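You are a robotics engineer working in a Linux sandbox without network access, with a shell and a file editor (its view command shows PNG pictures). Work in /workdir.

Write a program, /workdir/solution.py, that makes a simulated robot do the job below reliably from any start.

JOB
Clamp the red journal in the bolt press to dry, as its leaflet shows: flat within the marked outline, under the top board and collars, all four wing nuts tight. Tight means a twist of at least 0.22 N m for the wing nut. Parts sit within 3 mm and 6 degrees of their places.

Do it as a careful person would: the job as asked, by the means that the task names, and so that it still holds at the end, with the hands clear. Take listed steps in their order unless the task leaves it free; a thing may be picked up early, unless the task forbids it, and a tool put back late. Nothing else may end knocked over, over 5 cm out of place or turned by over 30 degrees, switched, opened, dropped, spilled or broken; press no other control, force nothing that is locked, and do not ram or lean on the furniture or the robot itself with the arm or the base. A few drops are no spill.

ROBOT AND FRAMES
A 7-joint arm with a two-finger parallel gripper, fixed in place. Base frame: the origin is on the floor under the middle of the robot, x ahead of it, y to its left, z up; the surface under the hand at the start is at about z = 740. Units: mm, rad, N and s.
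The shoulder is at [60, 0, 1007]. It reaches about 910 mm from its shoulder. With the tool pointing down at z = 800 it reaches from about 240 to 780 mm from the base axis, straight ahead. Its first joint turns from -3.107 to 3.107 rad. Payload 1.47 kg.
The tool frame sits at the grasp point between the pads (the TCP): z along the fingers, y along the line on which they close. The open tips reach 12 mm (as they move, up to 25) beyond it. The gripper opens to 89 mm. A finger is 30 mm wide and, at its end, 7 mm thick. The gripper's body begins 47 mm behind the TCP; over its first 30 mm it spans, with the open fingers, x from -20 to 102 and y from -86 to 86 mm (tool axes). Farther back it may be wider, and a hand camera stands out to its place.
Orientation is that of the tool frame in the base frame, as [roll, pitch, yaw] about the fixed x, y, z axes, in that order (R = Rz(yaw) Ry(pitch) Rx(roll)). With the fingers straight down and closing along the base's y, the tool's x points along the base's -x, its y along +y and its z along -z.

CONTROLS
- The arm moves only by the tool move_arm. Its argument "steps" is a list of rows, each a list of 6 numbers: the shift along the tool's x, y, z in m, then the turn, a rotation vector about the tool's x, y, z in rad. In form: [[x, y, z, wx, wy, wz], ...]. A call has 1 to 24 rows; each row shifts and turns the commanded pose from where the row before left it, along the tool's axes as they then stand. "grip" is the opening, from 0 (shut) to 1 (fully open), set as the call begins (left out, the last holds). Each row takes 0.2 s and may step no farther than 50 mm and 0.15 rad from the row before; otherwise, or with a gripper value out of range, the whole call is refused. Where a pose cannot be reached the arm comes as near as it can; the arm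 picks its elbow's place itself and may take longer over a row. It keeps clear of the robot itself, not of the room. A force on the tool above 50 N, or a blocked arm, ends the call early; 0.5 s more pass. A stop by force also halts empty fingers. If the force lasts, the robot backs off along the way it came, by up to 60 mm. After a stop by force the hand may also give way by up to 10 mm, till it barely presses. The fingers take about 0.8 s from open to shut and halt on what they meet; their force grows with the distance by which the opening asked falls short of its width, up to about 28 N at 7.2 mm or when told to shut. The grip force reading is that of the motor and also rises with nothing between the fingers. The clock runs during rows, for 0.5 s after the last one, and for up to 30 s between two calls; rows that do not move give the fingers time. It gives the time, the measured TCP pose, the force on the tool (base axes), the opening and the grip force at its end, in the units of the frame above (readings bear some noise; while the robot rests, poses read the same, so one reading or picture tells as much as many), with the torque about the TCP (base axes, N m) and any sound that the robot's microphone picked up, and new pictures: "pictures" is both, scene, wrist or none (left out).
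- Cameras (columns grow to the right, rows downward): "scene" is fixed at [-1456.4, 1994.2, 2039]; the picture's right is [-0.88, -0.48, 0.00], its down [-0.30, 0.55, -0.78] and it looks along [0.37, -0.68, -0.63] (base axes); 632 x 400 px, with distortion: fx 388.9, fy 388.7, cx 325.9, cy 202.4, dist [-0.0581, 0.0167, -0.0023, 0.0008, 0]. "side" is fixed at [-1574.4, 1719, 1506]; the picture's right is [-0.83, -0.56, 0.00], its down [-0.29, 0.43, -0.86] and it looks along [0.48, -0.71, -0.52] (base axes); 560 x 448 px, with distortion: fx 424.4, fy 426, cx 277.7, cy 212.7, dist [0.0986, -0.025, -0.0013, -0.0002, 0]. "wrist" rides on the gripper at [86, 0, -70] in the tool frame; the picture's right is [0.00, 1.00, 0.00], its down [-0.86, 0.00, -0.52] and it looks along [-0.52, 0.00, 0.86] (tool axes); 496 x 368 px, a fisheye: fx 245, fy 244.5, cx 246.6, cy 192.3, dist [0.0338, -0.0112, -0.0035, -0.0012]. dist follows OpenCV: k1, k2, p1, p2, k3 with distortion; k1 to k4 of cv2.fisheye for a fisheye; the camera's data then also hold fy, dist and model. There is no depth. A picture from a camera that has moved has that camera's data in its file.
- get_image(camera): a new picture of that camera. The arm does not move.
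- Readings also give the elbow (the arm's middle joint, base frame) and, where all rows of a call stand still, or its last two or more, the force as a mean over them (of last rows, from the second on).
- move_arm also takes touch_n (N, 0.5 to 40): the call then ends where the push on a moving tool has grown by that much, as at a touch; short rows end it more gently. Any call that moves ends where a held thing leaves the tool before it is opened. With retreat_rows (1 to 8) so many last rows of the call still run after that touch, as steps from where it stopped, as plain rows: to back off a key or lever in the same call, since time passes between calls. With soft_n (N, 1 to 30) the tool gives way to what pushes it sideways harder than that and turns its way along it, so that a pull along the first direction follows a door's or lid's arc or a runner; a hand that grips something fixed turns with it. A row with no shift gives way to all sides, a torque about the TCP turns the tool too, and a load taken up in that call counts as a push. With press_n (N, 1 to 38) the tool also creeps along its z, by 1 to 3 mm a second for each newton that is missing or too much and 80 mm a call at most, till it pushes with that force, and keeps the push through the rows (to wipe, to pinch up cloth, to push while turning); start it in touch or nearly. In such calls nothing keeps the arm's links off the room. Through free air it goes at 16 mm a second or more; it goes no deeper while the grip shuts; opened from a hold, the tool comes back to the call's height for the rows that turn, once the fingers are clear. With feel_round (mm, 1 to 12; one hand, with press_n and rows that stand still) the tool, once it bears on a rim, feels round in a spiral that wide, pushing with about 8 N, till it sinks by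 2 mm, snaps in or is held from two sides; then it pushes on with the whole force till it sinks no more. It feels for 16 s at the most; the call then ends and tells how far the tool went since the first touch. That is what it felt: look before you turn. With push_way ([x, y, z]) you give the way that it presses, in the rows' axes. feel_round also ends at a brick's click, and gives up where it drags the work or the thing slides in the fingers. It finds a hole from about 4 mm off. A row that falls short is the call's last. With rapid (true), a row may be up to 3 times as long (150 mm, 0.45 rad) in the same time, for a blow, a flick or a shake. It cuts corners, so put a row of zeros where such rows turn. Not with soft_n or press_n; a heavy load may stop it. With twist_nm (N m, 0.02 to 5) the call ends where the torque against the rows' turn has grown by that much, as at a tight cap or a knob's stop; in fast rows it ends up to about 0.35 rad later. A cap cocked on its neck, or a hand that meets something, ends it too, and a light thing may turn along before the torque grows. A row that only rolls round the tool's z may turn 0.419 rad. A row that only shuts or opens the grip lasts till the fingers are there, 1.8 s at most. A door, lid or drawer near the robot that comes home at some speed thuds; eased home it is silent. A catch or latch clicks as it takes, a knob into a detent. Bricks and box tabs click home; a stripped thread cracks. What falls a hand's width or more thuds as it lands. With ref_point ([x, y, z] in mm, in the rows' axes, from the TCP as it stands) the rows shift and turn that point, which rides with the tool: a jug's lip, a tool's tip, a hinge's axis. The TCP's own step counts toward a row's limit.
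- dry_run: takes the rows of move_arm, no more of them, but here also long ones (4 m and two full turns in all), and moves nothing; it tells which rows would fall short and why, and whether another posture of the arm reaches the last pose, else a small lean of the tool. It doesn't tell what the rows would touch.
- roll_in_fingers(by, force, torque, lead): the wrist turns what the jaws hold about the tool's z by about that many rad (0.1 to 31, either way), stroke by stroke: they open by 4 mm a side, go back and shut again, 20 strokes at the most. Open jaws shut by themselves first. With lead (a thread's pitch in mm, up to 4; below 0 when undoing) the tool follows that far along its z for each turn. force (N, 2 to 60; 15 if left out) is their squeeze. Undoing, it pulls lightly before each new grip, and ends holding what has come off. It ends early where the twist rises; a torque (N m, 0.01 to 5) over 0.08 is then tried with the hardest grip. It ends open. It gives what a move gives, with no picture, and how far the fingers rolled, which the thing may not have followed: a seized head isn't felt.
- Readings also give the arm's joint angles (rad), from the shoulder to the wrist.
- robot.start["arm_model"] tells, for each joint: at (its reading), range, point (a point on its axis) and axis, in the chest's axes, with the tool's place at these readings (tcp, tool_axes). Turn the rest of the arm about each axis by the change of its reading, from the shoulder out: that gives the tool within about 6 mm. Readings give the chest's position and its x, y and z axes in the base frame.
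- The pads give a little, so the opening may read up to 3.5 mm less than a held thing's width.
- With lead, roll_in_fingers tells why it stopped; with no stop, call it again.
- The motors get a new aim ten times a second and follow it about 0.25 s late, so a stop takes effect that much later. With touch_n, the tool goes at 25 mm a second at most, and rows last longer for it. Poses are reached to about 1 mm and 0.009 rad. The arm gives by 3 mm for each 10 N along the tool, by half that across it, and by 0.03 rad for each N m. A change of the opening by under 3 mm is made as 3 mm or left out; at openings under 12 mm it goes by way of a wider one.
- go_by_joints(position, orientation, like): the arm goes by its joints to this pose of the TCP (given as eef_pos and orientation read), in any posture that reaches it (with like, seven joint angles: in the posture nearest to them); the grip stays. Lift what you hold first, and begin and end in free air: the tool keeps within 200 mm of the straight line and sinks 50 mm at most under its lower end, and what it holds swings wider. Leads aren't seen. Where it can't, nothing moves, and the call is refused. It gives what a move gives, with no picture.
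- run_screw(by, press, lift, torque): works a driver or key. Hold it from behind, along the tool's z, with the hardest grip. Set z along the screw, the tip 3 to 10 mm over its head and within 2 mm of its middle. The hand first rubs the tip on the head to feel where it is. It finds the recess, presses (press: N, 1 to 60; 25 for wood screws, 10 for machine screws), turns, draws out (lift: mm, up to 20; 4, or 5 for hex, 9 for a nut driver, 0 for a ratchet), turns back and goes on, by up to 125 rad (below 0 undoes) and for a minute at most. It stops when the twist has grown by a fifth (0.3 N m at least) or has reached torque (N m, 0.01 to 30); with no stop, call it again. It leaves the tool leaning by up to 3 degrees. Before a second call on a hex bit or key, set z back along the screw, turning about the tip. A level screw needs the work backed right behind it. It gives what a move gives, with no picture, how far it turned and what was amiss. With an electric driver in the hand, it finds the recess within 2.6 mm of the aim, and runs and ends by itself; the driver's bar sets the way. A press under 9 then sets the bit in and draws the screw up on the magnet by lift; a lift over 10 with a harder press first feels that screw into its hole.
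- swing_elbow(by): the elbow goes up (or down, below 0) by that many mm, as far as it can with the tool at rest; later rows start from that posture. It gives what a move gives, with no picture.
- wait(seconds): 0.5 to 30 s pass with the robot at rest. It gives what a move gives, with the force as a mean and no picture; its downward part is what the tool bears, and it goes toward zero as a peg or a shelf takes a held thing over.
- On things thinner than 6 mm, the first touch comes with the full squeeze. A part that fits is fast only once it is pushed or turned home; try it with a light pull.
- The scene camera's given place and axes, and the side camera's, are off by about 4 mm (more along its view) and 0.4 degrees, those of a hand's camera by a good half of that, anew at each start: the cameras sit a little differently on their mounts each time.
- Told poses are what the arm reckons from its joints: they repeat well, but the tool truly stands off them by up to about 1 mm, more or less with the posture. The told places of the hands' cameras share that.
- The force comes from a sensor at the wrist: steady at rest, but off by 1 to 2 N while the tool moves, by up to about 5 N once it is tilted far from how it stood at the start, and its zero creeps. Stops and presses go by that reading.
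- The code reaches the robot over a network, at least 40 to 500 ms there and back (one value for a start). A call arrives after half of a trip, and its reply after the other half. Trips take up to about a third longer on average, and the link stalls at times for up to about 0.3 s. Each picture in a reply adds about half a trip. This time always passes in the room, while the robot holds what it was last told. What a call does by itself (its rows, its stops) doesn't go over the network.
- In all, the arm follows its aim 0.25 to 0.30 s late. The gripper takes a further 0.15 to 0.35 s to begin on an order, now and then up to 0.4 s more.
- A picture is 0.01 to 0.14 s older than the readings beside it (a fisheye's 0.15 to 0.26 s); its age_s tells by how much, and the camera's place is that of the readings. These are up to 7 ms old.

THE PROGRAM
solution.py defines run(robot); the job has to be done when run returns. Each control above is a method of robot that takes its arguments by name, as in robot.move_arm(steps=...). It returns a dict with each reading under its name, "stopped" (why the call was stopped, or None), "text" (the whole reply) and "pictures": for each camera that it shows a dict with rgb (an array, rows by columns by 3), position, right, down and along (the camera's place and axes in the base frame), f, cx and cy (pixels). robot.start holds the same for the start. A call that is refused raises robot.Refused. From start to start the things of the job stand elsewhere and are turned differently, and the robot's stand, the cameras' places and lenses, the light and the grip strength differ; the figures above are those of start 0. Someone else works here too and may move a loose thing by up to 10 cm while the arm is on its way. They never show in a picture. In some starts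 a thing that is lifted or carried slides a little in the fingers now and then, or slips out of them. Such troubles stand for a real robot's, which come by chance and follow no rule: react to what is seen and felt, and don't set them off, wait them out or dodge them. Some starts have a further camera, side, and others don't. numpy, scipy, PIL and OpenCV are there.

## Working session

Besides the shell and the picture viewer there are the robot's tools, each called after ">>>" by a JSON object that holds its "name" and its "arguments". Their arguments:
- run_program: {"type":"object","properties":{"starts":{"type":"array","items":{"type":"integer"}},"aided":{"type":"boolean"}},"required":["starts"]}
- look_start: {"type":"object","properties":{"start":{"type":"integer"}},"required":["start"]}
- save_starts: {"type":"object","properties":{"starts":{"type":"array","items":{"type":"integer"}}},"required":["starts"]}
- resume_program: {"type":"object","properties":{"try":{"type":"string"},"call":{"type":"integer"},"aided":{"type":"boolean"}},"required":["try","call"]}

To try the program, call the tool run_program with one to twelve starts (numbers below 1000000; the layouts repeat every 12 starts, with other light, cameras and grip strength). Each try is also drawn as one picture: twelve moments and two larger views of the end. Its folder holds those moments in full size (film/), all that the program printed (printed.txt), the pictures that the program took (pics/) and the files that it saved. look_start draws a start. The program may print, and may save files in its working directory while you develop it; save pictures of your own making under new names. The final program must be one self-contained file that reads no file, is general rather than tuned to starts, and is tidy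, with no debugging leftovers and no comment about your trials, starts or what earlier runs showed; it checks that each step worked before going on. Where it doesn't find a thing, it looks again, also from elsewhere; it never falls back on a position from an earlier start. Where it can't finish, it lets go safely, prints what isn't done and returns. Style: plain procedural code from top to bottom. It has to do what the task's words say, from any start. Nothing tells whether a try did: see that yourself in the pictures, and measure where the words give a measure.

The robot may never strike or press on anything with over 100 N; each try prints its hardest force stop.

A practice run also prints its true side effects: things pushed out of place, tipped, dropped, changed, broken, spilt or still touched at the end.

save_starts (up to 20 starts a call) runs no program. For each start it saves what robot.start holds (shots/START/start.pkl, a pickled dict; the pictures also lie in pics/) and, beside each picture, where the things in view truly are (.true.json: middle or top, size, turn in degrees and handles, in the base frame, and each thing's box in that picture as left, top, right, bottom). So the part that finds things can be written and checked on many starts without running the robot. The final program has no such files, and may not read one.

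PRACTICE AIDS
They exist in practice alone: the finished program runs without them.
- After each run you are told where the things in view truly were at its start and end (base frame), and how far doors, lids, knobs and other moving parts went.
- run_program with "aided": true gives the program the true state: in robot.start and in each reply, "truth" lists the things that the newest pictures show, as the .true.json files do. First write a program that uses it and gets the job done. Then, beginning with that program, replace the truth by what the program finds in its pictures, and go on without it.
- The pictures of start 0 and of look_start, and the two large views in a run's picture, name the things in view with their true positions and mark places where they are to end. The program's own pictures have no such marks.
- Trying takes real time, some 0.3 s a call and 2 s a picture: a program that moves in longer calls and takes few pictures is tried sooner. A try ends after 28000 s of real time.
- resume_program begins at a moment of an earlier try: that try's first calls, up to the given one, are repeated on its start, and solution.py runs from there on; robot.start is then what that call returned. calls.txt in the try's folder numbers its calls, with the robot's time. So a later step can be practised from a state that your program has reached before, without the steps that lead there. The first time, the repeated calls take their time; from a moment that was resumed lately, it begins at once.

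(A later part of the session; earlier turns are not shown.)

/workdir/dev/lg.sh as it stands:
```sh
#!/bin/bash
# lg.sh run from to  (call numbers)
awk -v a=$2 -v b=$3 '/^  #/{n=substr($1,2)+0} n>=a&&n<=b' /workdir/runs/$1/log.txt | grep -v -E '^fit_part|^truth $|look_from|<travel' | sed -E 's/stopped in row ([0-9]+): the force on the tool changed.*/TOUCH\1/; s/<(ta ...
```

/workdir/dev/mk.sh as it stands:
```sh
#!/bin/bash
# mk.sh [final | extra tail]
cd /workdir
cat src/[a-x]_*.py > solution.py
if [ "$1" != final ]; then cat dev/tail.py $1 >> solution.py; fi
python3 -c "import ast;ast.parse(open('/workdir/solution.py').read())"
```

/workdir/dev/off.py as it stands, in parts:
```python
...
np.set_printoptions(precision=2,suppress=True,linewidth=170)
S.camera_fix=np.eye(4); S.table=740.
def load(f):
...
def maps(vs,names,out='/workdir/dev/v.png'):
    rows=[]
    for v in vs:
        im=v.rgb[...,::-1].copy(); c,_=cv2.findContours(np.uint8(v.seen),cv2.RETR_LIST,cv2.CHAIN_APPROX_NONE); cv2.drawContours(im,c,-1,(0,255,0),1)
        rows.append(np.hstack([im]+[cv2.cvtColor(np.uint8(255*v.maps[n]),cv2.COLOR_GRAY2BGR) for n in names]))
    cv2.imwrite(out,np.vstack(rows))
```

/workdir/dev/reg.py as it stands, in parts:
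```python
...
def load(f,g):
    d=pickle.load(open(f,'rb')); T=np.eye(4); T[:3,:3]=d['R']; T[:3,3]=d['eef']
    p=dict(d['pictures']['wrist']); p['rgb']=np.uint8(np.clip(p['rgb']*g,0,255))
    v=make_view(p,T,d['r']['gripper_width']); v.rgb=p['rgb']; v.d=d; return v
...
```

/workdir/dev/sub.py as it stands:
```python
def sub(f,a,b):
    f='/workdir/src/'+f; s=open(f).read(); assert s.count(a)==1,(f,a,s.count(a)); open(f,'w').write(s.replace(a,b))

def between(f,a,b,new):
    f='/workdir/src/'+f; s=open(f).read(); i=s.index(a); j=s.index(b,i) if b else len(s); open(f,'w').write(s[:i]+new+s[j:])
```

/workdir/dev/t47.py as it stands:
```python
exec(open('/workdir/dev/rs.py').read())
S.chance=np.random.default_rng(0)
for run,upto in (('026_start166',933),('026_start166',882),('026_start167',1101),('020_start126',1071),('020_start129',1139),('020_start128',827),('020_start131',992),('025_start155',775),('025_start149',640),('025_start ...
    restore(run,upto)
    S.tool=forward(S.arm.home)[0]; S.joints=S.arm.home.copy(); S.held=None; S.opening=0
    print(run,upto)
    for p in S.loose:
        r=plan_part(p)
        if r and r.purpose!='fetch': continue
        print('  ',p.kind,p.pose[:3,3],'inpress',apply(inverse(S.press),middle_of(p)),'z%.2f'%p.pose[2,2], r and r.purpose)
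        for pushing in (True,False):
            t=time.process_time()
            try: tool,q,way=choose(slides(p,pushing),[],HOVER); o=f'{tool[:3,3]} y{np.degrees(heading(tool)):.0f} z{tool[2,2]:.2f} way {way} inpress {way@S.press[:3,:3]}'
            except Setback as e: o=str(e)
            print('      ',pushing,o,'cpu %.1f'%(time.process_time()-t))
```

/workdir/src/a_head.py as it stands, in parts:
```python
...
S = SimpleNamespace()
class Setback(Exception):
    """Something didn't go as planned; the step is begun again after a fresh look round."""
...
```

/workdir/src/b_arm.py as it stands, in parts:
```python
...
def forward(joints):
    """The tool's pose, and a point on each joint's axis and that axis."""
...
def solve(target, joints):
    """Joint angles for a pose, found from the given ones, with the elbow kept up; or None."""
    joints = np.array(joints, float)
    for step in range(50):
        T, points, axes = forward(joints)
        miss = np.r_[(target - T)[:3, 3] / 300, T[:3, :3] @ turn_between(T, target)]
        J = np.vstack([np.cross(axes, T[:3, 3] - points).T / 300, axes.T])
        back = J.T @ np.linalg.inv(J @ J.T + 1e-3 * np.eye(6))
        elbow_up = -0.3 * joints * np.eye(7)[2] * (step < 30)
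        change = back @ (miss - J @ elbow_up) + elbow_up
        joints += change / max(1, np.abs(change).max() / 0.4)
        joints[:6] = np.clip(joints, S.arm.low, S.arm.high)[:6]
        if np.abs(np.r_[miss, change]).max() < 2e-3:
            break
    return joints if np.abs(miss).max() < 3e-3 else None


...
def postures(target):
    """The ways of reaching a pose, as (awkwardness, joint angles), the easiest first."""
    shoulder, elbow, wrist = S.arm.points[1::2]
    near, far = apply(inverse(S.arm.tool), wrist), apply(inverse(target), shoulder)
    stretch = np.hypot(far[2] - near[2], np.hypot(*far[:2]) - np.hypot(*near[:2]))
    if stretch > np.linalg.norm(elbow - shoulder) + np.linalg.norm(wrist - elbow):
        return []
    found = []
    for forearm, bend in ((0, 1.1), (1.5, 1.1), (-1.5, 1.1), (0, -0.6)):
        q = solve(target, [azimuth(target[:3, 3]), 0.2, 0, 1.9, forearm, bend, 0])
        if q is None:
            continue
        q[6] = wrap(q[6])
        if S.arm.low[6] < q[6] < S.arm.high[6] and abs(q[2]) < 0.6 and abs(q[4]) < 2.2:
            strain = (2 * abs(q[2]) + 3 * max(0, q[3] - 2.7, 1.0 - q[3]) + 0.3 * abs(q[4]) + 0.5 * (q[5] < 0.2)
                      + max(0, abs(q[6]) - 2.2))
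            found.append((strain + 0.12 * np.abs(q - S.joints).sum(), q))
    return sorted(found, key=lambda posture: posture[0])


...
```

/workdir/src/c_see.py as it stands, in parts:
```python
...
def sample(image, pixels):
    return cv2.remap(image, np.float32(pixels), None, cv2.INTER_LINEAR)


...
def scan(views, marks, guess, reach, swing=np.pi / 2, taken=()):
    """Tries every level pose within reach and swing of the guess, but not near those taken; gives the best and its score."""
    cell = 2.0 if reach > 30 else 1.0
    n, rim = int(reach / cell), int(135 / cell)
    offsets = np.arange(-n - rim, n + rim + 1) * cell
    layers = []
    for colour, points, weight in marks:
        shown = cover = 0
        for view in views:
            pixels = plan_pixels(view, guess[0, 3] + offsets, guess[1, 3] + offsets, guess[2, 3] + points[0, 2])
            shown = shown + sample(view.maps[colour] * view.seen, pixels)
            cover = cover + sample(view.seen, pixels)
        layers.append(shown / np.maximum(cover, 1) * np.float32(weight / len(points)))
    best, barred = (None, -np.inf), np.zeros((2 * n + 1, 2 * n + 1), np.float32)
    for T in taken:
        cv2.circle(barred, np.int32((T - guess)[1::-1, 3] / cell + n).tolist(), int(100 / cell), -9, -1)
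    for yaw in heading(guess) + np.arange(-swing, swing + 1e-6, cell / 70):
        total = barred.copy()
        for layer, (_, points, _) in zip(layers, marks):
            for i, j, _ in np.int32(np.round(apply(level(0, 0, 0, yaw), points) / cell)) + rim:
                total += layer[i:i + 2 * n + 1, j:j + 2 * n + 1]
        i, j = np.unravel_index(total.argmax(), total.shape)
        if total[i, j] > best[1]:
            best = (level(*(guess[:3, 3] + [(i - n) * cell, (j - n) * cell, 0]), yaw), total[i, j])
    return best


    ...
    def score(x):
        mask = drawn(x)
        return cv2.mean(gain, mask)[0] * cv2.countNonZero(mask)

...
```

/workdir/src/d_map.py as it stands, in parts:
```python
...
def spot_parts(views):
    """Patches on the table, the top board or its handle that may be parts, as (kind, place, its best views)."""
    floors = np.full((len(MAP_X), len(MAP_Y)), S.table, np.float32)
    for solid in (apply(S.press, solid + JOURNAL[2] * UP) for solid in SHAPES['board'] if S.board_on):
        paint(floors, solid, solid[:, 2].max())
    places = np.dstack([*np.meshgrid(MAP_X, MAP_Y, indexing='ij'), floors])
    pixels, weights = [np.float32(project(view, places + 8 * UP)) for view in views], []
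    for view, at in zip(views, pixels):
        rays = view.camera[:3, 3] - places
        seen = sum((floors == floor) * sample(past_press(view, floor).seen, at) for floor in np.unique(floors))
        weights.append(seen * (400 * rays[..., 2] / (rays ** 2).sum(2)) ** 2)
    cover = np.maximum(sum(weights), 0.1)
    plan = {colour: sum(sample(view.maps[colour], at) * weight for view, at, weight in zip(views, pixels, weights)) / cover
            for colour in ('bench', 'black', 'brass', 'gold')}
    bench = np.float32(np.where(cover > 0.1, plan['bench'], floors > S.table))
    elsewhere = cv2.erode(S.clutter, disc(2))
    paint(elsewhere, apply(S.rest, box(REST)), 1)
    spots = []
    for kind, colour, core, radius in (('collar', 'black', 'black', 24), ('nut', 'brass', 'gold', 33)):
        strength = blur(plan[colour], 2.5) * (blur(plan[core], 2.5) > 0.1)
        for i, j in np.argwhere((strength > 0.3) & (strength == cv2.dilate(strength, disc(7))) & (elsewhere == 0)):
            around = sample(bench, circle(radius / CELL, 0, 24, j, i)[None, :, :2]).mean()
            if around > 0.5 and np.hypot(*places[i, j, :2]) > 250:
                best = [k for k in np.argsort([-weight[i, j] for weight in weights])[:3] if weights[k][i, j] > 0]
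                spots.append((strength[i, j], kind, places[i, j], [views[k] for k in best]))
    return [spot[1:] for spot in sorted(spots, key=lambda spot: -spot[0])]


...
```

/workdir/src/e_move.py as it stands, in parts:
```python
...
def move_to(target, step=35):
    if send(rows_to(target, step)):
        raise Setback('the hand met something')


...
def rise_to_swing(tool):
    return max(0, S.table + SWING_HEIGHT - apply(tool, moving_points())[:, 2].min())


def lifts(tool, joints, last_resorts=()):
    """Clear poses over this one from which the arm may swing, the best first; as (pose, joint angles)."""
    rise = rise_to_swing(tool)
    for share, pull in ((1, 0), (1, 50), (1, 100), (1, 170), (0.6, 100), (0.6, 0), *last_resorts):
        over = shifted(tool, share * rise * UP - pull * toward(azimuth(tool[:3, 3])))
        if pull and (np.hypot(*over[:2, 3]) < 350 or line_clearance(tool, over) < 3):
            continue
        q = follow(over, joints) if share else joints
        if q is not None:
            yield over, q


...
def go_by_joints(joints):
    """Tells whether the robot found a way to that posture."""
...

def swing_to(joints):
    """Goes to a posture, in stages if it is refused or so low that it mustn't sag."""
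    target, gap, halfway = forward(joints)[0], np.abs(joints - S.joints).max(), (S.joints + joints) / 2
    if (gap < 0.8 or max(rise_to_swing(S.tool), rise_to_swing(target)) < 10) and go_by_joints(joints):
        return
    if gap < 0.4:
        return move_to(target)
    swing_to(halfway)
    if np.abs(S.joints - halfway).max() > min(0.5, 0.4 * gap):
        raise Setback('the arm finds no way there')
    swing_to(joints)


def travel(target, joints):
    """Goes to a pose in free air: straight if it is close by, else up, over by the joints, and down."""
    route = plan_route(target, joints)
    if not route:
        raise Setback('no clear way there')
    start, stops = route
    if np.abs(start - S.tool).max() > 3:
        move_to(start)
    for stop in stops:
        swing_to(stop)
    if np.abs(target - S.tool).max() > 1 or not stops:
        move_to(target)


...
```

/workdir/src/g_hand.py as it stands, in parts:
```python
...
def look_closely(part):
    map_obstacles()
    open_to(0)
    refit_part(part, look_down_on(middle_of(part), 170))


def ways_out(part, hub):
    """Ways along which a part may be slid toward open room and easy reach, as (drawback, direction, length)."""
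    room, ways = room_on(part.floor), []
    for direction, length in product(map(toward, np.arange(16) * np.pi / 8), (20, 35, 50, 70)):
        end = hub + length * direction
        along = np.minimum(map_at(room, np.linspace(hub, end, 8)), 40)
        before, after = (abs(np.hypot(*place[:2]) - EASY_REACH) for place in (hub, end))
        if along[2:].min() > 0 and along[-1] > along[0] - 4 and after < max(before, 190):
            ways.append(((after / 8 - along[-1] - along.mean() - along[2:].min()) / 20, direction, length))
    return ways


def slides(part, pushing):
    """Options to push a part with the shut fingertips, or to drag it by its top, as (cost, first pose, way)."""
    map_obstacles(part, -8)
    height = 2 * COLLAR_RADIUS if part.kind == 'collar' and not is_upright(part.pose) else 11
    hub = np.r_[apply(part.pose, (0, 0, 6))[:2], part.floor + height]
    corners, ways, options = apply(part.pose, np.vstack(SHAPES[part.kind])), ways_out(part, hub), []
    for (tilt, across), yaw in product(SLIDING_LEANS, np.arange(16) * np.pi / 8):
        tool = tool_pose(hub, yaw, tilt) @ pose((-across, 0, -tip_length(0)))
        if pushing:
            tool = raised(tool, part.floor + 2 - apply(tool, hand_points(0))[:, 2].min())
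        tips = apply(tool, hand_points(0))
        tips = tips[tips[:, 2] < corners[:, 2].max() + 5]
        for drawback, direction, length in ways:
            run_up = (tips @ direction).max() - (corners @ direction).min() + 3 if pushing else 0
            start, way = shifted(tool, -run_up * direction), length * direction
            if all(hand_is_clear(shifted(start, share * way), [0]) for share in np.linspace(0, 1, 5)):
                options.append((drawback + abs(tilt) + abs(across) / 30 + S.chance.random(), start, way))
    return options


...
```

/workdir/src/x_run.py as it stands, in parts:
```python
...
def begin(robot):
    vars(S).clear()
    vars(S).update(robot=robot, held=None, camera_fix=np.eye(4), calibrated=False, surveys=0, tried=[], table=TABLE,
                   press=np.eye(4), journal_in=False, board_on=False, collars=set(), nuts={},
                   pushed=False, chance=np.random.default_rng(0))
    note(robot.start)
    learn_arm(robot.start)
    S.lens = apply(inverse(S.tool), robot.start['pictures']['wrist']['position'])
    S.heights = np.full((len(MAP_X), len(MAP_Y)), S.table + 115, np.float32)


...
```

```bash
cd /workdir && dev/lg.sh 028_start184 228 247 260 | grep -v -E '^nuts|^bolts|^truth'; echo ....; dev/lg.sh 025_start150 140 146 260 | grep -v -E '^nuts|^bolts|^truth'; echo ....; dev/lg.sh 025_start155 134 140 260 | grep -v -E '^nuts|^bolts|^truth'
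```

```text
find  -> <458.0 -122.0 773.4 y3.3 z1.00>
find_parts  -> (nut<618.6 -137.0 747.8 y116.8 z0.00>, nut<665.5 -208.1 747.8 y-97.7 z0.00>, nut<757.1 145.6 747.9 y-102.7 z0.00>, nut<471.6 130.7 747.9 y147.1 z0.00>, collar<586.4 -84.8 751.4 y-99.3 z0.00>)
REFUSED go_by_joints it found no way there; nothing moved [-0.96 -1.05 -0.02  2.92  0.24  1.2  -1.31] [-0.21 -0.48 -0.03  2.63  0.25  0.88 -1.19]
REFUSED go_by_joints it found no way there; nothing moved [-0.58 -0.77 -0.02  2.77  0.25  1.04 -1.25] [-0.21 -0.48 -0.03  2.63  0.25  0.88 -1.19]
  #243 392.4 move_to<swing_to<swing_to n4  [314.4, -121.0, 946.0] y30.8 F[-0.8, 0.2, 0.0] Tz-0.01 w0.0/23  
REFUSED go_by_joints it found no way there; nothing moved [-0.96 -1.05 -0.02  2.92  0.24  1.2  -1.31] [-0.45 -0.77 -0.15  2.78  0.14  1.02 -1.16]
REFUSED go_by_joints it found no way there; nothing moved [-0.7  -0.91 -0.08  2.85  0.19  1.11 -1.24] [-0.45 -0.77 -0.15  2.78  0.14  1.02 -1.16]
  #246 393.9 move_to<swing_to<swing_to n2  [268.7, -139.4, 944.8] y23.0 F[-0.5, 0.3, 0.4] Tz-0.02 w0.0/23  
work SETBACK the arm finds no way there
  #247 394.9 move_to<free_hand n2  [268.9, -138.6, 990.0] y23.1 F[-0.8, 0.8, -0.2] Tz-0.04 w0.0/23  
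free_hand () -> None
....
  #141 291.5 go_by_joints<swing_to<swing_to n0  [474.4, -61.0, 1012.7] y44.6 F[0.1, 0.3, 0.0] Tz-0.01 w0.0/22 q[-0.21 -0.3   0.03  2.25  0.08  1.05 -0.99] 
REFUSED go_by_joints it found no way there; nothing moved [-0.43 -0.76  0.01  2.57  0.15  1.07 -0.48] [-0.21 -0.3   0.03  2.25  0.08  1.05 -0.99]
  #143 293.3 go_by_joints<swing_to<swing_to n0  [419.9, -91.7, 1030.7] y22.2 F[0.4, 0.4, 0.1] Tz0.0 w0.0/22 q[-0.3  -0.53  0.01  2.41  0.1   1.06 -0.72] 
REFUSED go_by_joints it found no way there; nothing moved [-0.43 -0.76  0.01  2.57  0.15  1.07 -0.48] [-0.3  -0.53  0.01  2.41  0.1   1.06 -0.72]
  #145 294.9 go_by_joints<swing_to<swing_to n0  [393.2, -101.9, 1034.2] y11.2 F[-0.1, 0.5, 0.0] Tz-0.02 w0.0/21 q[-0.36 -0.65  0.    2.49  0.12  1.06 -0.59] 
REFUSED go_by_joints it found no way there; nothing moved [-0.43 -0.76  0.01  2.57  0.15  1.07 -0.48] [-0.36 -0.65  0.    2.49  0.12  1.06 -0.59]
work SETBACK the arm finds no way there
....
  #135 229.3 go_by_joints<swing_to<swing_to n0  [453.1, -144.8, 1011.9] y44.9 F[-0.3, 0.1, 0.0] Tz0.0 w0.0/19 q[-0.39 -0.3   0.01  2.26  0.07  1.04 -1.19] 
REFUSED go_by_joints it found no way there; nothing moved [-0.43 -0.76  0.01  2.57  0.15  1.06 -0.48] [-0.39 -0.3   0.01  2.26  0.07  1.04 -1.19]
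  #137 230.7 go_by_joints<swing_to<swing_to n0  [408.5, -128.8, 1030.3] y22.7 F[-0.7, 0.0, 0.4] Tz0.01 w0.0/18 q[-0.41 -0.53  0.01  2.42  0.11  1.05 -0.84] 
REFUSED go_by_joints it found no way there; nothing moved [-0.43 -0.76  0.01  2.57  0.15  1.06 -0.48] [-0.41 -0.53  0.01  2.42  0.11  1.05 -0.84]
  #139 231.8 go_by_joints<swing_to<swing_to n0  [387.1, -119.9, 1033.5] y11.4 F[-0.4, 0.0, 0.0] Tz0.01 w0.0/19 q[-0.45 -0.65  0.03  2.49  0.14  1.06 -0.67] 
REFUSED go_by_joints it found no way there; nothing moved [-0.43 -0.76  0.01  2.57  0.15  1.06 -0.48] [-0.45 -0.65  0.03  2.49  0.14  1.06 -0.67]
work SETBACK the arm finds no way there
```

```bash
cd /workdir && dev/lg.sh 028_start187 143 176 200 | grep -v -E '^nuts|settle_at|go_by' | cut -c1-200
```

```text
  #145 243.2 shut<pick_up n1 (grip=0.15) [731.7, -6.0, 767.2] y-68.1 F[0.6, -0.2, 0.3] Tz0.01 w24.0/21  
  #146 244.6 move_to<pick_up n4  [730.7, -5.2, 811.5] y-68.1 F[0.5, -0.4, -0.1] Tz0.0 w24.0/21  
  #150 251.2 look<look<check_bolt n1  [695.9, -93.1, 906.9] y-123.2 F[0.5, -0.3, -0.4] Tz0.01 w24.0/21  
truth press [623.0, -171.0, 790.0] -161 t0 | journal [622.0, -170.0, 786.0] -161 t0 | board [623.0, -170.0, 820.0] -161 t0 | collar [697.0, -92.0, 886.0] -128 t0
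bolts <622.2 -169.4 773.7 y19.1 z1.00> -> (<622.0 -170.2 773.7 y19.1 z1.00>, 0.82)
check_bolt (0) -> [-0.19 -0.79  0.  ]
  #153 255.5 feel_to<slip_over_bolts<mount n18 (touch_n=4) [695.3, -93.1, 866.2] y-122.7 F[0.6, -0.3, 0.4] Tz0.01 w24.0/21  TOUCH7
  #154 256.7 feel_to<slip_over_bolts<mount n15 (touch_n=4) [695.6, -93.2, 866.2] y-122.7 F[1.1, -0.2, 0.4] Tz0.01 w24.0/21  TOUCH3
  #155 261.1 slip_over_bolts<mount<mount n3 (press_n=8, feel_round=4) [697.0, -92.8, 859.7] y-122.6 F[1.2, -0.1, 0.4] Tz0.01 w22.3/18  stopped in row 3: it sank and bears again, or is held from two si
  #156 267.2 slip_over_bolts<mount<mount n3 (press_n=8, feel_round=4) [696.3, -92.7, 859.9] y-122.4 F[1.0, -0.3, 0.4] Tz0.01 w22.3/18  stopped in row 3: it sank and bears again, or is held from two si
  #157 268.7 move_to<slip_over_bolts<mount n4  [696.4, -92.9, 890.2] y-122.4 F[0.5, -0.2, -0.5] Tz0.0 w22.3/18  
slip_over_bolts  -> False
  #159 270.5 look<look<check_bolt n1  [694.7, -93.4, 905.5] y-123.1 F[0.5, 0.0, -0.4] Tz0.0 w22.3/18  
truth press [623.0, -171.0, 790.0] -161 t0 | journal [622.0, -170.0, 786.0] -161 t0 | board [623.0, -170.0, 820.0] -161 t0 | collar [696.0, -92.0, 887.0] -153 t37
bolts <622.2 -169.4 773.7 y19.1 z1.00> -> (<621.7 -170.3 773.7 y19.1 z1.00>, 0.82)
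check_bolt (0) -> [-0.46 -0.97  0.  ]
  #162 274.8 feel_to<slip_over_bolts<mount n18 (touch_n=4) [695.3, -93.3, 866.1] y-123.1 F[1.7, 0.4, 0.8] Tz0.01 w22.3/18  TOUCH7
  #163 276.1 feel_to<slip_over_bolts<mount n15 (touch_n=4) [695.2, -93.3, 866.2] y-123.2 F[1.5, 0.9, 0.8] Tz0.02 w22.3/18  TOUCH4
  #164 279.4 slip_over_bolts<mount<mount n3 (press_n=8, feel_round=4) [696.6, -93.0, 859.7] y-123.2 F[1.7, 0.2, 0.6] Tz0.01 w22.3/18  stopped in row 3: it sank and bears again, or is held from two sid
  #165 285.5 slip_over_bolts<mount<mount n3 (press_n=8, feel_round=4) [696.1, -92.9, 859.4] y-122.9 F[1.2, 0.0, -0.2] Tz0.01 w22.3/18  stopped in row 3: it sank and bears again, or is held from two si
  #166 286.9 move_to<slip_over_bolts<mount n4  [695.5, -92.9, 889.6] y-122.9 F[0.7, -0.4, -0.2] Tz0.01 w22.3/18  
slip_over_bolts  -> False
  #168 288.6 look<look<check_bolt n1  [695.3, -93.0, 906.1] y-123.0 F[0.9, -0.7, -0.5] Tz0.0 w22.3/19  
truth press [623.0, -171.0, 790.0] -161 t0 | journal [622.0, -170.0, 786.0] -161 t0 | board [623.0, -170.0, 820.0] -161 t0 | collar [696.0, -91.0, 887.0] -152 t37
bolts <622.2 -169.4 773.7 y19.1 z1.00> -> (<622.0 -170.6 773.7 y19.1 z1.00>, 0.80)
check_bolt (0) -> [-0.11 -1.2   0.  ]
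  #171 292.8 feel_to<slip_over_bolts<mount n18 (touch_n=4) [696.1, -92.8, 865.7] y-122.9 F[0.7, 0.0, 0.1] Tz0.02 w22.3/18  TOUCH7
  #172 294.1 feel_to<slip_over_bolts<mount n15 (touch_n=4) [695.5, -93.0, 866.0] y-123.0 F[0.9, 0.5, 0.6] Tz0.01 w22.3/18  TOUCH4
  #173 301.2 slip_over_bolts<mount<mount n3 (press_n=8, feel_round=4) [697.3, -92.8, 859.7] y-122.7 F[0.6, 0.2, 0.5] Tz0.01 w22.3/18  stopped in row 3: it sank and bears again, or is held from two sid
  #174 307.9 slip_over_bolts<mount<mount n3 (press_n=8, feel_round=4) [696.7, -92.8, 859.4] y-122.6 F[0.3, -0.1, 0.7] Tz0.01 w22.3/18  stopped in row 3: it sank and bears again, or is held from two si
  #175 309.3 move_to<slip_over_bolts<mount n4  [696.2, -92.8, 889.8] y-122.6 F[0.4, -0.9, -0.4] Tz0.01 w22.3/18  
slip_over_bolts  -> False
mount SETBACK the collar didn't go over its bolt
put_collar_on SETBACK the collar didn't go over its bolt
work SETBACK the collar didn't go over its bolt
  #176 310.1 shut<free_hand n1 (grip=0.00) [696.1, -92.7, 889.3] y-122.6 F[0.2, -0.9, -0.3] Tz0.01 w22.3/18  
```

```bash
cd /workdir && dev/lg.sh 028_start181 450 520 250 | grep -E 'slide_clear|FORCED|find_parts|truth.*nut|plan_part' | sed -E 's/truth.*\| (nut \[[0-9., -]+7[0-9.]+\] [-0-9]+ t[0-9]+).*/T \1/' | grep -v '^truth' | cut -c1-150; echo ...;  dev/lg.sh 028_start181 1056 1236 300 | grep -E 'slide_clear|FORCED|find_parts|truth.*nut|plan_part' | sed -E 's/truth.*\| (nut \[[0-9., -]+7[0-9.]+\] [-0-9]+ t[0-9]+).*/T \1/' | grep -v -E '^truth|move_to|open_to' | cut -c1-150 | uniq; python3 - <<'E'
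import pickle,cv2,numpy as np,glob
fs=sorted(glob.glob('/workdir/runs/028_start181/*look_closely.pkl'))
print([f.split('/')[-1][1:5] for f in fs])
ims=[]
for f in fs:
    n=int(f.split('/')[-1][1:5])
    if 450<n<510 or 1080<n<1240:
        im=pickle.load(open(f,'rb'))['pictures']['wrist']['rgb'][60:260,130:370,::-1].copy(); cv2.putText(im,str(n),(5,15),0,0.5,(0,255,0),1); ims.append(im)
while len(ims)%5: ims.append(ims[0]*0)
cv2.imwrite('/workdir/dev/v.png',np.vstack([np.hstack(ims[i:i+5]) for i in range(0,len(ims),5)]))
E
```

```text
T nut [632.0, 111.0, 755.0] -88 t166
FORCED nut<630.6 111.6 760.9 y90.4 z-1.00>
  #459 766.5 feel_to<slide_clear n24 (touch_n=3) [631.2, 111.3, 791.2] y89.9 F[-0.1, -0.3, 0.9] Tz0.01 w0.0/22  TOUCH22
  #460 767.8 feel_to<slide_clear n12 (touch_n=3) [631.1, 111.3, 791.2] y89.9 F[0.1, -0.4, 0.8] Tz0.01 w0.0/23  TOUCH4
  #461 773.3 slide_clear<take_part<start_nut n24 (press_n=4) [700.3, 111.5, 771.4] y89.9 F[-1.7, 0.0, 4.0] Tz0.04 w0.0/22  
  #462 774.6 move_to<slide_clear n2  [700.2, 111.9, 824.2] y89.9 F[0.2, -0.3, 0.2] Tz0.0 w0.0/23  
  #463 775.5 open_to<look_closely<slide_clear n1 (grip=0.00) [700.1, 111.6, 823.8] y89.9 F[0.0, -0.3, 0.0] Tz0.01 w0.0/23  
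T nut [642.0, 110.0, 748.0] -102 t90
slide_clear SETBACK the nut isn't where it was
T nut [642.0, 110.0, 748.0] -102 t90
find_parts  -> (nut<781.9 99.7 747.0 y156.7 z0.00>, nut<396.2 145.1 747.1 y141.6 z0.00>, nut<652.2 109.3 747.1 y-94.6 z0.00>)
plan_part  -> None
T nut [642.0, 110.0, 748.0] -102 t90
plan_part  -> None
  #496 834.7 feel_to<slide_clear n24 (touch_n=3) [645.7, 110.0, 783.7] y89.9 F[-0.1, -0.3, 0.1] Tz0.01 w0.0/22  
  #497 836.4 feel_to<slide_clear n8 (touch_n=3) [646.1, 110.0, 779.8] y89.9 F[0.0, -0.3, 0.2] Tz0.0 w0.0/22  TOUCH5
  #498 837.6 feel_to<slide_clear n7 (touch_n=3) [646.1, 109.9, 779.7] y89.9 F[-0.4, -0.2, 0.8] Tz0.0 w0.0/22  TOUCH3
  #499 841.7 slide_clear<take_part n17 (press_n=4) [695.6, 110.8, 771.1] y90.0 F[-2.9, -0.5, 6.0] Tz0.04 w0.0/22  
  #500 842.8 move_to<slide_clear n2  [694.7, 110.4, 822.6] y89.9 F[-0.2, -0.2, -0.4] Tz0.01 w0.0/22  
  #501 843.7 open_to<look_closely<slide_clear n1 (grip=0.00) [695.1, 110.0, 823.0] y89.9 F[-0.2, -0.3, 0.1] Tz-0.01 w0.0/22  
T nut [650.0, 112.0, 748.0] -106 t90
slide_clear SETBACK the nut isn't where it was
T nut [650.0, 112.0, 748.0] -106 t90
...
T nut [503.0, -29.0, 748.0] 49 t90
find_parts  -> (nut<513.6 -37.0 747.1 y-130.6 z0.00>, nut<646.5 117.8 760.9 y89.8 z-1.00>)
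T nut [503.0, -29.0, 748.0] 49 t90
plan_part  -> None
T nut [650.0, 112.0, 748.0] -106 t90
plan_part  -> None
  #1088 1845.3 feel_to<slide_clear n24 (touch_n=3) [671.4, 110.8, 779.3] y-0.2 F[-0.1, 0.1, 0.3] Tz-0.01 w0.0/23  
  #1089 1846.6 feel_to<slide_clear n8 (touch_n=3) [671.9, 110.7, 778.1] y-0.2 F[-0.1, 0.0, 0.8] Tz0.0 w0.0/22  TOUCH3
  #1090 1847.7 feel_to<slide_clear n7 (touch_n=3) [671.2, 110.3, 778.3] y-0.2 F[-0.2, 0.0, 1.2] Tz-0.01 w0.0/23  TOUCH2
  #1091 1851.8 slide_clear<take_part n17 (press_n=4) [707.3, 75.9, 765.5] y-0.1 F[-1.7, 1.7, 4.1] Tz0.01 w0.0/23  
T nut [664.0, 105.0, 751.0] -146 t0
slide_clear SETBACK the nut isn't where it was
T nut [664.0, 105.0, 751.0] -146 t0
T nut [503.0, -29.0, 748.0] 49 t90
find_parts  -> (nut<511.7 -36.6 747.1 y-130.5 z0.00>, nut<661.4 105.8 738.6 y36.8 z1.00>)
T nut [503.0, -29.0, 748.0] 49 t90
plan_part  -> None
T nut [664.0, 105.0, 751.0] -146 t0
plan_part  -> None
  #1126 1913.0 feel_to<slide_clear n24 (touch_n=3) [699.4, 104.9, 773.1] y-0.1 F[-0.2, 0.2, 0.5] Tz0.0 w0.0/23  
  #1127 1915.1 feel_to<slide_clear n8 (touch_n=3) [699.5, 105.3, 763.5] y-0.1 F[-0.5, 0.1, 1.0] Tz0.0 w0.0/23  TOUCH7
  #1128 1916.3 feel_to<slide_clear n3 (touch_n=3) [699.5, 105.4, 763.5] y-0.1 F[-0.2, 0.1, 0.6] Tz-0.01 w0.0/22  TOUCH3
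  #1130 1919.3 feel_to<slide_clear n7 (touch_n=5) [679.5, 105.1, 766.5] y0.4 F[-0.2, 0.1, 0.4] Tz-0.01 w0.0/22  
T nut [656.0, 105.0, 751.0] -134 t0
slide_clear (nut<655.4 105.0 760.9 y-130.8 z-1.00>) -> None
plan_part  -> None
T nut [656.0, 105.0, 751.0] -134 t0
plan_part  -> None
  #1143 1940.9 feel_to<slide_clear n24 (touch_n=3) [665.0, 110.0, 785.3] y22.4 F[-0.1, 0.0, 1.4] Tz-0.01 w0.0/22  TOUCH24
  #1144 1942.3 feel_to<slide_clear n9 (touch_n=3) [665.4, 108.7, 784.4] y22.3 F[0.0, 0.3, 1.9] Tz-0.01 w0.0/23  TOUCH4
  #1145 1943.6 feel_to<slide_clear n9 (touch_n=3) [665.1, 109.3, 783.9] y22.5 F[-0.4, 0.0, 0.4] Tz0.0 w0.0/23  TOUCH3
  #1146 1949.1 slide_clear<take_part n24 (press_n=4) [713.8, 58.9, 763.3] y22.6 F[-1.6, 1.5, 3.8] Tz-0.01 w0.0/22  
T nut [655.0, 107.0, 751.0] -127 t0
slide_clear SETBACK the nut isn't where it was
T nut [655.0, 107.0, 751.0] -127 t0
T nut [503.0, -29.0, 748.0] 49 t90
find_parts  -> (nut<512.7 -36.3 747.1 y-129.9 z0.00>, nut<646.8 111.5 752.4 y57.1 z-0.52>)
T nut [503.0, -29.0, 748.0] 49 t90
T nut [655.0, 107.0, 751.0] -127 t0
  #1180 2007.3 feel_to<slide_clear n24 (touch_n=3) [691.3, 102.7, 775.2] y22.4 F[-0.2, 0.2, 0.7] Tz0.0 w0.0/23  
  #1181 2009.5 feel_to<slide_clear n8 (touch_n=3) [691.4, 102.4, 763.7] y22.4 F[-0.5, -0.1, 1.0] Tz-0.01 w0.0/23  TOUCH8
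  #1182 2010.8 feel_to<slide_clear n3 (touch_n=3) [691.2, 102.1, 763.7] y22.4 F[-0.7, 0.1, 1.4] Tz-0.01 w0.0/22  TOUCH3
  #1184 2013.8 feel_to<slide_clear n7 (touch_n=5) [671.6, 102.5, 765.5] y22.4 F[-0.3, 0.1, 0.5] Tz-0.02 w0.0/22  
T nut [650.0, 109.0, 751.0] -136 t0
slide_clear (nut<648.7 108.8 760.9 y46.8 z-1.00>) -> None
plan_part  -> None
T nut [650.0, 109.0, 751.0] -136 t0
plan_part  -> None
  #1197 2036.4 feel_to<slide_clear n24 (touch_n=3) [671.0, 108.4, 775.9] y-0.5 F[0.7, 0.2, 0.7] Tz0.01 w0.0/23  
  #1198 2037.8 feel_to<slide_clear n8 (touch_n=3) [671.6, 108.8, 775.5] y-0.5 F[0.7, 0.4, 1.4] Tz0.0 w0.0/23  TOUCH4
  #1199 2039.1 feel_to<slide_clear n7 (touch_n=3) [670.5, 109.4, 774.6] y0.0 F[0.5, 0.3, 0.3] Tz0.0 w0.0/23  TOUCH3
  #1200 2040.9 feel_to<slide_clear n7 (touch_n=3) [671.6, 108.9, 770.2] y0.0 F[0.5, 0.2, 1.0] Tz-0.01 w0.0/22  TOUCH6
  #1201 2042.2 feel_to<slide_clear n5 (touch_n=3) [670.9, 109.0, 770.3] y0.1 F[0.5, 0.4, 1.2] Tz-0.01 w0.0/22  TOUCH3
  #1202 2046.5 slide_clear<take_part n24 (press_n=4) [706.2, 71.7, 766.9] y-0.4 F[0.2, 1.3, 3.0] Tz0.0 w0.0/23   out of reach, approached as far as th
T nut [643.0, 113.0, 751.0] -148 t0
slide_clear SETBACK the nut isn't where it was
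T nut [503.0, -29.0, 748.0] 49 t90
find_parts  -> (nut<631.5 113.7 752.4 y61.0 z-0.52>, nut<513.6 -37.1 747.1 y-130.7 z0.00>)
T nut [503.0, -29.0, 748.0] 49 t90
plan_part  -> None
T nut [643.0, 113.0, 751.0] -148 t0
plan_part  -> None
slide_clear SETBACK no clear way to reach it
['0455', '0467', '0492', '0505', '0721', '0736', '0870', '0883', '0921', '0935', '0938', '0967', '0978', '1084', '1097', '1122', '1136', '1139', '1152', '1176', '1190', '1193', '1208', '1235', '1408', '1433', '1457', '1484', '1510', '1537', '1564', '1590', '1616', '1644', '1670', '1697', '1726', '1751', '1776', '1804', '1830', '1856', '1883', '1909', '1934']
```

View /workdir/dev/v.png

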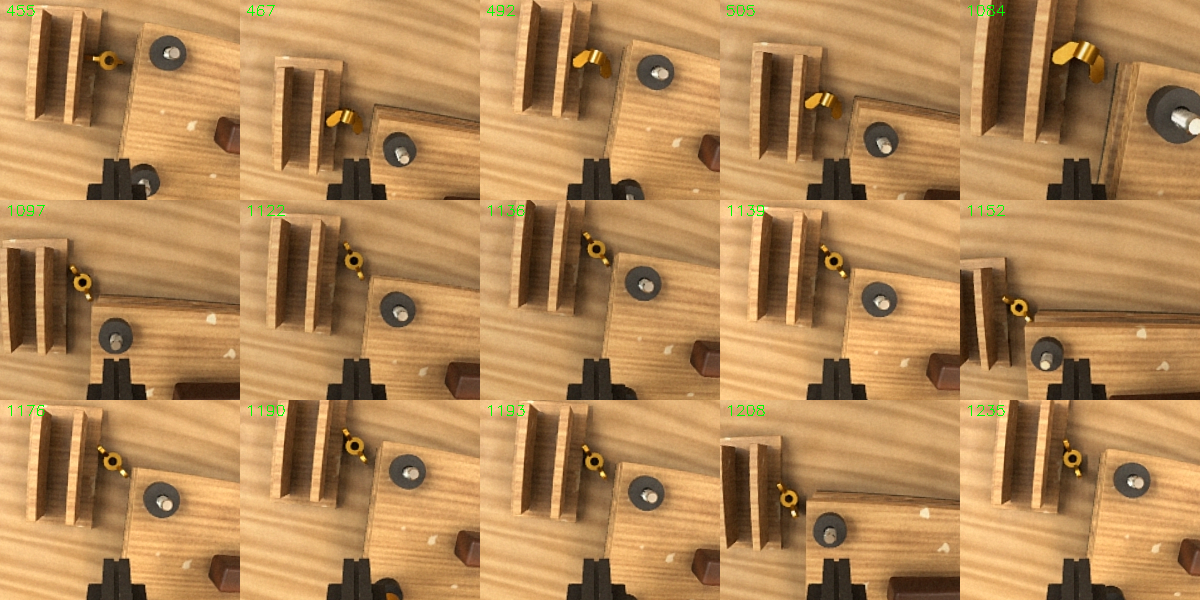

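```bash
cd /workdir && python3 - <<'E'
exec(open('/workdir/dev/sub.py').read())
sub('g_hand.py','(20, 35, 50, 70)):','(20, 35, 50, 70, 100)):')
sub('g_hand.py','along[-1] > along[0] - 4 and','along[-1] > min(along[0] + 3, 30) and')
sub('g_hand.py','for share in np.linspace(0, 1, 5)):','for share in np.linspace(0, 1, 7)):')
sub('b_arm.py','''    if stretch > np.linalg.norm(elbow - shoulder) + np.linalg.norm(wrist - elbow):
''','''    if stretch > np.linalg.norm(elbow - shoulder) + np.linalg.norm(wrist - elbow) or np.hypot(*target[:2, 3]) < 255:
''')
between('e_move.py','def swing_to(joints):','def travel(','''def swing_to(joints):
    """Goes to a posture, in stages if it is refused or so low that it mustn't sag; tells whether it got there."""
    target, gap, halfway = forward(joints)[0], np.abs(joints - S.joints).max(), (S.joints + joints) / 2
    if (gap < 0.8 or max(rise_to_swing(S.tool), rise_to_swing(target)) < 10) and go_by_joints(joints):
        return True
    if gap < 0.4:
        move_to(target)
        return True
    return swing_to(halfway) and np.abs(S.joints - halfway).max() < min(0.5, 0.4 * gap) and swing_to(joints)


''')
sub('e_move.py','''    for stop in stops:
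        swing_to(stop)
''','''    for stop in stops:
        if not swing_to(stop):
            S.shunned.append(stop)
            raise Setback('the arm finds no way there')
''')
sub('e_move.py','''        if q is not None:
            yield over, q
''','''        if q is not None and not (share and any(np.abs(q - shunned).max() < 0.1 for shunned in S.shunned)):
            yield over, q
''')
sub('x_run.py','pushed=False,','shunned=[], pushed=False,')
E
sed -i 's/^S.camera_fix=np.eye(4); S.table=740./S.camera_fix=np.eye(4); S.table=740.; S.shunned=[]/' dev/off.py
sed -i "s/for run,upto in (('026_start166',933),/for run,upto in (('028_start181',492),('028_start181',1122),('028_start181',1235),('028_start189',718),('026_start166',933),/" dev/t47.py; python3 dev/t47.py | cut -c1-150; awk 'length>120{print FILENAME": "FNR": "length}' src/*.py
```

```text
028_start181 492
   nut [784.71  99.82 747.04] inpress [-132.4   195.15  -25.59] z0.00 fetch
       True [785.37  69.45 767.56] y0 z-0.99 way [-38.27  92.39   0.  ] inpress [-93.33 -35.9    0.  ] cpu 3.1
       False [770.52 105.32 772.38] y0 z-0.99 way [-64.67 -26.79   0.  ] inpress [ 25.13 -65.33   0.  ] cpu 2.6
   nut [652.24 109.35 747.07] inpress [-137.3    48.81  -25.56] z0.00 None
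       True no clear way to reach it cpu 0.1
       False [646.26 109.83 774.6 ] y90 z-1.00 way [-100.    0.    0.] inpress [ -2.55 -99.97   0.  ] cpu 0.2
028_start181 1122
   nut [511.72 -36.64 747.07] inpress [ -4.8  -88.21 -25.56] z0.00 fetch
       True [497.49 -66.15 768.92] y-158 z-0.96 way [-38.27  92.39   0.  ] inpress [-94.82 -31.78   0.  ] cpu 0.7
       False [490.57 -32.75 772.38] y0 z-0.99 way [-92.39  38.27   0.  ] inpress [-44.57 -89.52   0.  ] cpu 0.8
   nut [661.42 105.82 738.64] inpress [-129.55   78.15  -24.  ] z1.00 None
       True no clear way to reach it cpu 0.2
       False [678.01 105.82 772.38] y-0 z-0.99 way [ 35.36 -35.36   0.  ] inpress [37.72 32.82  0.  ] cpu 0.2
028_start181 1235
   nut [513.58 -36.9  747.07] inpress [ -4.1  -86.69 -25.56] z0.00 fetch
       True [499.35 -66.45 768.92] y-158 z-0.96 way [-38.27  92.39   0.  ] inpress [-94.83 -31.72   0.  ] cpu 0.7
       False [492.42 -33.03 772.38] y0 z-0.99 way [-100.    0.    0.] inpress [ -6.98 -99.76   0.  ] cpu 0.8
   nut [631.51 113.69 752.41] inpress [-134.46   55.78  -25.45] z-0.52 None
       True no clear way to reach it cpu 0.2
       False [635.98 111.2  774.6 ] y90 z-1.00 way [50.  0.  0.] inpress [ 3.49 49.88  0.  ] cpu 0.3
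028_start189 718
   nut [561.68  14.14 747.07] inpress [ 44.78  94.22 -25.56] z0.00 None
       True no clear way to reach it cpu 0.1
       False no clear way to reach it cpu 0.1
026_start166 933
   nut [644.35 -61.4  747.97] inpress [126.36  32.61 -25.56] z0.00 None
       True [695.22 -75.93 769.82] y45 z-0.96 way [-24.75  24.75   0.  ] inpress [ 5.59 34.55  0.  ] cpu 0.4
       False [665.69 -46.4  769.95] y45 z-0.96 way [35.36 35.36  0.  ] inpress [49.36 -7.99  0.  ] cpu 0.4
026_start166 882
   nut [645.01 -59.7  761.85] inpress [122.99  41.66 -21.7 ] z-1.00 None
       True [679.04 -63.03 769.82] y45 z-0.96 way [-24.75  24.75   0.  ] inpress [ 5.57 34.55  0.  ] cpu 0.4
       False [653.32 -39.65 769.95] y68 z-0.96 way [46.19 19.13  0.  ] inpress [ 42.56 -26.24   0.  ] cpu 0.4
026_start167 1101
   nut [ 455.22 -204.82  747.77] inpress [ 25.07 -84.73 -25.56] z0.00 None
       True [ 446.03 -233.03  769.62] y180 z-0.96 way [-38.27  92.39   0.  ] inpress [-92.49 -38.02   0.  ] cpu 0.6
       False [ 437.07 -199.02  773.08] y0 z-0.99 way [-70.   0.   0.] inpress [ -0.19 -70.     0.  ] cpu 0.8
020_start126 1071
   nut [664.32  77.8  747.04] inpress [ 49.46 -83.3  -25.59] z0.00 None
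       True [680.05  37.93 768.92] y-0 z-0.96 way [  0. 100.   0.] inpress [99.98  2.16  0.  ] cpu 0.4
       False [674.93  77.27 772.38] y-0 z-0.99 way [ 46.19 -19.13   0.  ] inpress [-18.13 -46.6    0.  ] cpu 0.4
020_start129 1139
   nut [644.28  39.41 747.87] inpress [118.41  95.9  -25.56] z0.00 None
       True [652.83  67.23 769.72] y22 z-0.96 way [ 38.27 -92.39   0.  ] inpress [ 19.93 -97.99   0.  ] cpu 0.5
       False [647.52  43.66 775.4 ] y68 z-1.00 way [ 64.67 -26.79   0.  ] inpress [ 58.37 -38.64   0.  ] cpu 0.6
020_start128 827
   nut [371.55  11.06 739.34] inpress [-49.17  79.6  -24.  ] z1.00 fetch
       True [383.25  53.45 769.62] y135 z-0.96 way [-35.36 -35.36   0.  ] inpress [-49.14   9.25   0.  ] cpu 0.8
       False [359.83  22.78 773.08] y135 z-0.99 way [-38.27  92.39   0.  ] inpress [54.69 83.72  0.  ] cpu 1.2
020_start131 992
   nut [ 619.62 -253.53  748.04] inpress [ 88.    87.04 -25.59] z0.00 fetch
       True [ 640.8  -228.47  768.56] y-0 z-0.99 way [ -0. -70.   0.] inpress [70.    0.23  0.  ] cpu 0.8
       False [ 639.53 -251.04  773.38] y23 z-0.99 way [38.27 92.39  0.  ] inpress [-92.51  37.97   0.  ] cpu 0.5
025_start155 775
   nut [ 464.19 -153.54  747.57] inpress [-18.87 -85.17 -25.56] z0.00 fetch
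       True [ 438.85 -187.56  769.42] y-158 z-0.96 way [  0. 100.   0.] inpress [-99.96  -2.73   0.  ] cpu 0.6
       False [ 442.32 -150.7   772.88] y0 z-0.99 way [-100.    0.    0.] inpress [  2.73 -99.96   0.  ] cpu 0.7
025_start149 640
   nut [883.17 139.63 748.47] inpress [-194.44  365.34  -25.56] z0.00 fetch
       True [880.04 159.61 771.11] y0 z-0.83 way [ -0. -20.   0.] inpress [19.71 -3.41  0.  ] cpu 1.6
       False [880.04 133.8  780.11] y0 z-0.83 way [-92.39  38.27   0.  ] inpress [-53.47 -84.51   0.  ] cpu 2.1
025_start151 480
   collar [765.11 163.14 739.24] inpress [247.44 266.39 -28.  ] z1.00 fetch
       True [789.47 136.44 769.52] y23 z-0.96 way [-92.39  38.27   0.  ] inpress [-74.19  67.05   0.  ] cpu 2.9
       False [753.39 151.42 772.98] y45 z-0.99 way [-92.39  38.27   0.  ] inpress [-74.19  67.05   0.  ] cpu 10.4
   nut [835.26 101.32 747.64] inpress [287.72 175.98 -25.59] z0.00 fetch
       True [812.43 120.89 769.52] y0 z-0.96 way [ -0. -20.   0.] inpress [ -6.71 -18.84   0.  ] cpu 1.3
       False [812.43  95.43 769.65] y0 z-0.96 way [-64.67 -26.79   0.  ] inpress [-69.91  -3.53   0.  ] cpu 1.7
025_start146 550
   nut [856.83  73.58 747.14] inpress [389.02 159.06 -25.59] z0.00 fetch
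       True [878.4   90.99 769.81] y0 z-0.83 way [-14.14 -14.14   0.  ] inpress [-17.62  -9.45   0.  ] cpu 2.1
       False [855.13  66.93 778.81] y23 z-0.83 way [-92.39  38.27   0.  ] inpress [-77.39  63.33   0.  ] cpu 3.4
   collar [ 782.3  -117.47  738.74] inpress [265.55   7.19 -28.  ] z1.00 fetch
       True [ 805.49 -127.08  769.02] y-23 z-0.96 way [-92.39  38.27   0.  ] inpress [-77.39  63.33   0.  ] cpu 2.1
       False [ 766.97 -123.82  772.48] y23 z-0.99 way [-92.39  38.27   0.  ] inpress [-77.39  63.33   0.  ] cpu 2.3
024_start138 350
   collar [271.21 -94.31 740.24] inpress [-132.15  297.27  -28.  ] z1.00 fetch
       True [ 248.71 -125.34  770.52] y-45 z-0.96 way [92.39 38.27  0.  ] inpress [ 41.35 -91.05   0.  ] cpu 54.8
       False [ 291.26 -102.62  770.65] y-23 z-0.96 way [ 92.39 -38.27   0.  ] inpress [-35.15 -93.62   0.  ] cpu 34.2
024_start133 450
   nut [486.24  72.48 753.01] inpress [-103.33 -100.66  -25.45] z-0.52 fetch
       True [508.87 116.58 766.2 ] y135 z-1.00 way [-13.39 -32.34   0.  ] inpress [ 32.13 -13.87   0.  ] cpu 1.3
       False [491.17  73.85 775.2 ] y158 z-1.00 way [-19.13  46.19   0.  ] inpress [-46.47 -18.44   0.  ] cpu 2.4
   collar [482.43  -8.19 751.24] inpress [ -20.95 -107.93  -22.  ] z0.00 fetch
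       True [487.92 -46.56 768.16] y0 z-0.99 way [-13.39  32.34   0.  ] inpress [-32.53 -12.91   0.  ] cpu 1.3
       False [488.41  -7.71 788.2 ] y-23 z-1.00 way [-19.13 -46.19   0.  ] inpress [ 45.9  -19.82   0.  ] cpu 2.3
src/c_see.py: 148: 125
src/d_map.py: 44: 123
```

```bash
cd /workdir && python3 - <<'E'
exec(open('/workdir/dev/sub.py').read())
sub('c_see.py','"""Tries every level pose within reach and swing of the guess, but not near those taken; gives the best and its score."""','"""The best level pose within reach and swing of the guess, but not near those taken, and its score."""')
sub('d_map.py','''    plan = {colour: sum(sample(view.maps[colour], at) * weight for view, at, weight in zip(views, pixels, weights)) / cover
            for colour in ('bench', 'black', 'brass', 'gold')}
''','''    plan = {colour: sum(sample(view.maps[colour], at) * weight / cover
                        for view, at, weight in zip(views, pixels, weights))
            for colour in ('bench', 'black', 'brass', 'gold')}
''')
import glob
fs=sorted(glob.glob('/workdir/src/*.py'))
for f in fs:
    s=open(f).read().strip('\n')+('\n\n\n' if f!=fs[-1] else '\n'); open(f,'w').write(s)
E
dev/mk.sh final; python3 - <<'E'
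import ast,re,collections
s=open('/workdir/solution.py').read(); t=ast.parse(s)
names=collections.Counter(n.id for n in ast.walk(t) if isinstance(n,ast.Name) and isinstance(n.ctx,ast.Load))
for n in t.body:
    ds=[n.name] if isinstance(n,(ast.FunctionDef,ast.ClassDef)) else [x.id for tg in n.targets for x in ast.walk(tg) if isinstance(x,ast.Name)] if isinstance(n,ast.Assign) else [a.asname or a.name for a in n.names] if isinstance(n,(ast.Import,ast.ImportFrom)) else []
    for d in ds:
        if not names[d]: print('unused',d)
for f in ast.walk(t):
    if isinstance(f,ast.FunctionDef):
        loads={n.id for n in ast.walk(f) if isinstance(n,ast.Name) and isinstance(n.ctx,ast.Load)}
        st={n.id for n in ast.walk(f) if isinstance(n,ast.Name) and isinstance(n.ctx,ast.Store)}|{a.arg for a in f.args.args}
        if st-loads-{'_'}: print(f.name,st-loads-{'_'})
print([i for i,l in enumerate(s.split('\n')) if len(l)>120], len(s.split('\n')), re.findall(r'\n{4,}',s))
for c in ('light','grey','black','sooty','white','gold','brass','metal','bench','dark','red','line'): print(c,s.count(f"'{c}'"),end='; ')
print(); print(collections.Counter(re.findall(r'\bS\.(\w+)',s)))
E
grep -n '#' solution.py | cut -c1-140
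```

```text
unused run
[] 1640 []
light 2; grey 6; black 4; sooty 1; white 1; gold 3; brass 5; metal 4; bench 5; dark 4; red 12; line 4; 
Counter({'tool': 62, 'press': 41, 'held': 41, 'nuts': 24, 'table': 18, 'arm': 16, 'opening': 16, 'loose': 13, 'board_on': 12, 'collars': 12, 'joints': 8, 'rest': 8, 'journal_in': 8, 'clutter': 6, 'reply': 5, 'heights': 4, 'surveys': 4, 'camera_fix': 3, 'robot': 3, 'calibrated': 3, 'pushed': 3, 'shunned': 2, 'lens': 2, 'glint': 2, 'tried': 2, 'chance': 1})
35:# A finger from its tip back, in blocks: half width, thickness, and where the block begins and ends.
38:# Ways to hold the shut fingertips against a part: the hand's tilt, and the place across the tips that meets the part.
56:# ---------------------------------------------------------------- geometry
141:# ---------------------------------------------------------------- shapes
149:# How a part can rest: the tip of its axis from upright, and its roll about that axis.
171:# ---------------------------------------------------------------- the arm's joints
245:# ---------------------------------------------------------------- pictures
276:    # Glare cuts off the red of bright wood, and then its green; what is missing is put back.
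335:# ---------------------------------------------------------------- fitting shapes to pictures
357:# Marks are (colour map, points at one height, weight): where a thing shows that colour and where not.
478:# ---------------------------------------------------------------- loose parts and obstacles
494:    # Leaflets stand at the back of the table, and lean back from their front edges.
571:# ---------------------------------------------------------------- keeping clear
643:# ---------------------------------------------------------------- moving
791:# ---------------------------------------------------------------- looking
814:# ---------------------------------------------------------------- finding things
983:    # Lit from one side, the bare bolts look shifted a little toward the light.
989:# ---------------------------------------------------------------- picking up and putting down
1040:        # A part on its side is low: feel the floor, then leave room for the tips to swing out as they shut.
1265:# ---------------------------------------------------------------- the journal
1348:# ---------------------------------------------------------------- board and collars
1354:    # A thing that has slid down in the fingers meets the tips early.
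1445:# ---------------------------------------------------------------- wing nuts
1555:# ---------------------------------------------------------------- the job
```

```bash
cd /workdir && sed -i 's/, with the elbow kept up; or None/, with the elbow kept up; or None/' src/b_arm.py && dev/mk.sh final && cp solution.py dev/final_v1.py
```

```text
(no output)
```

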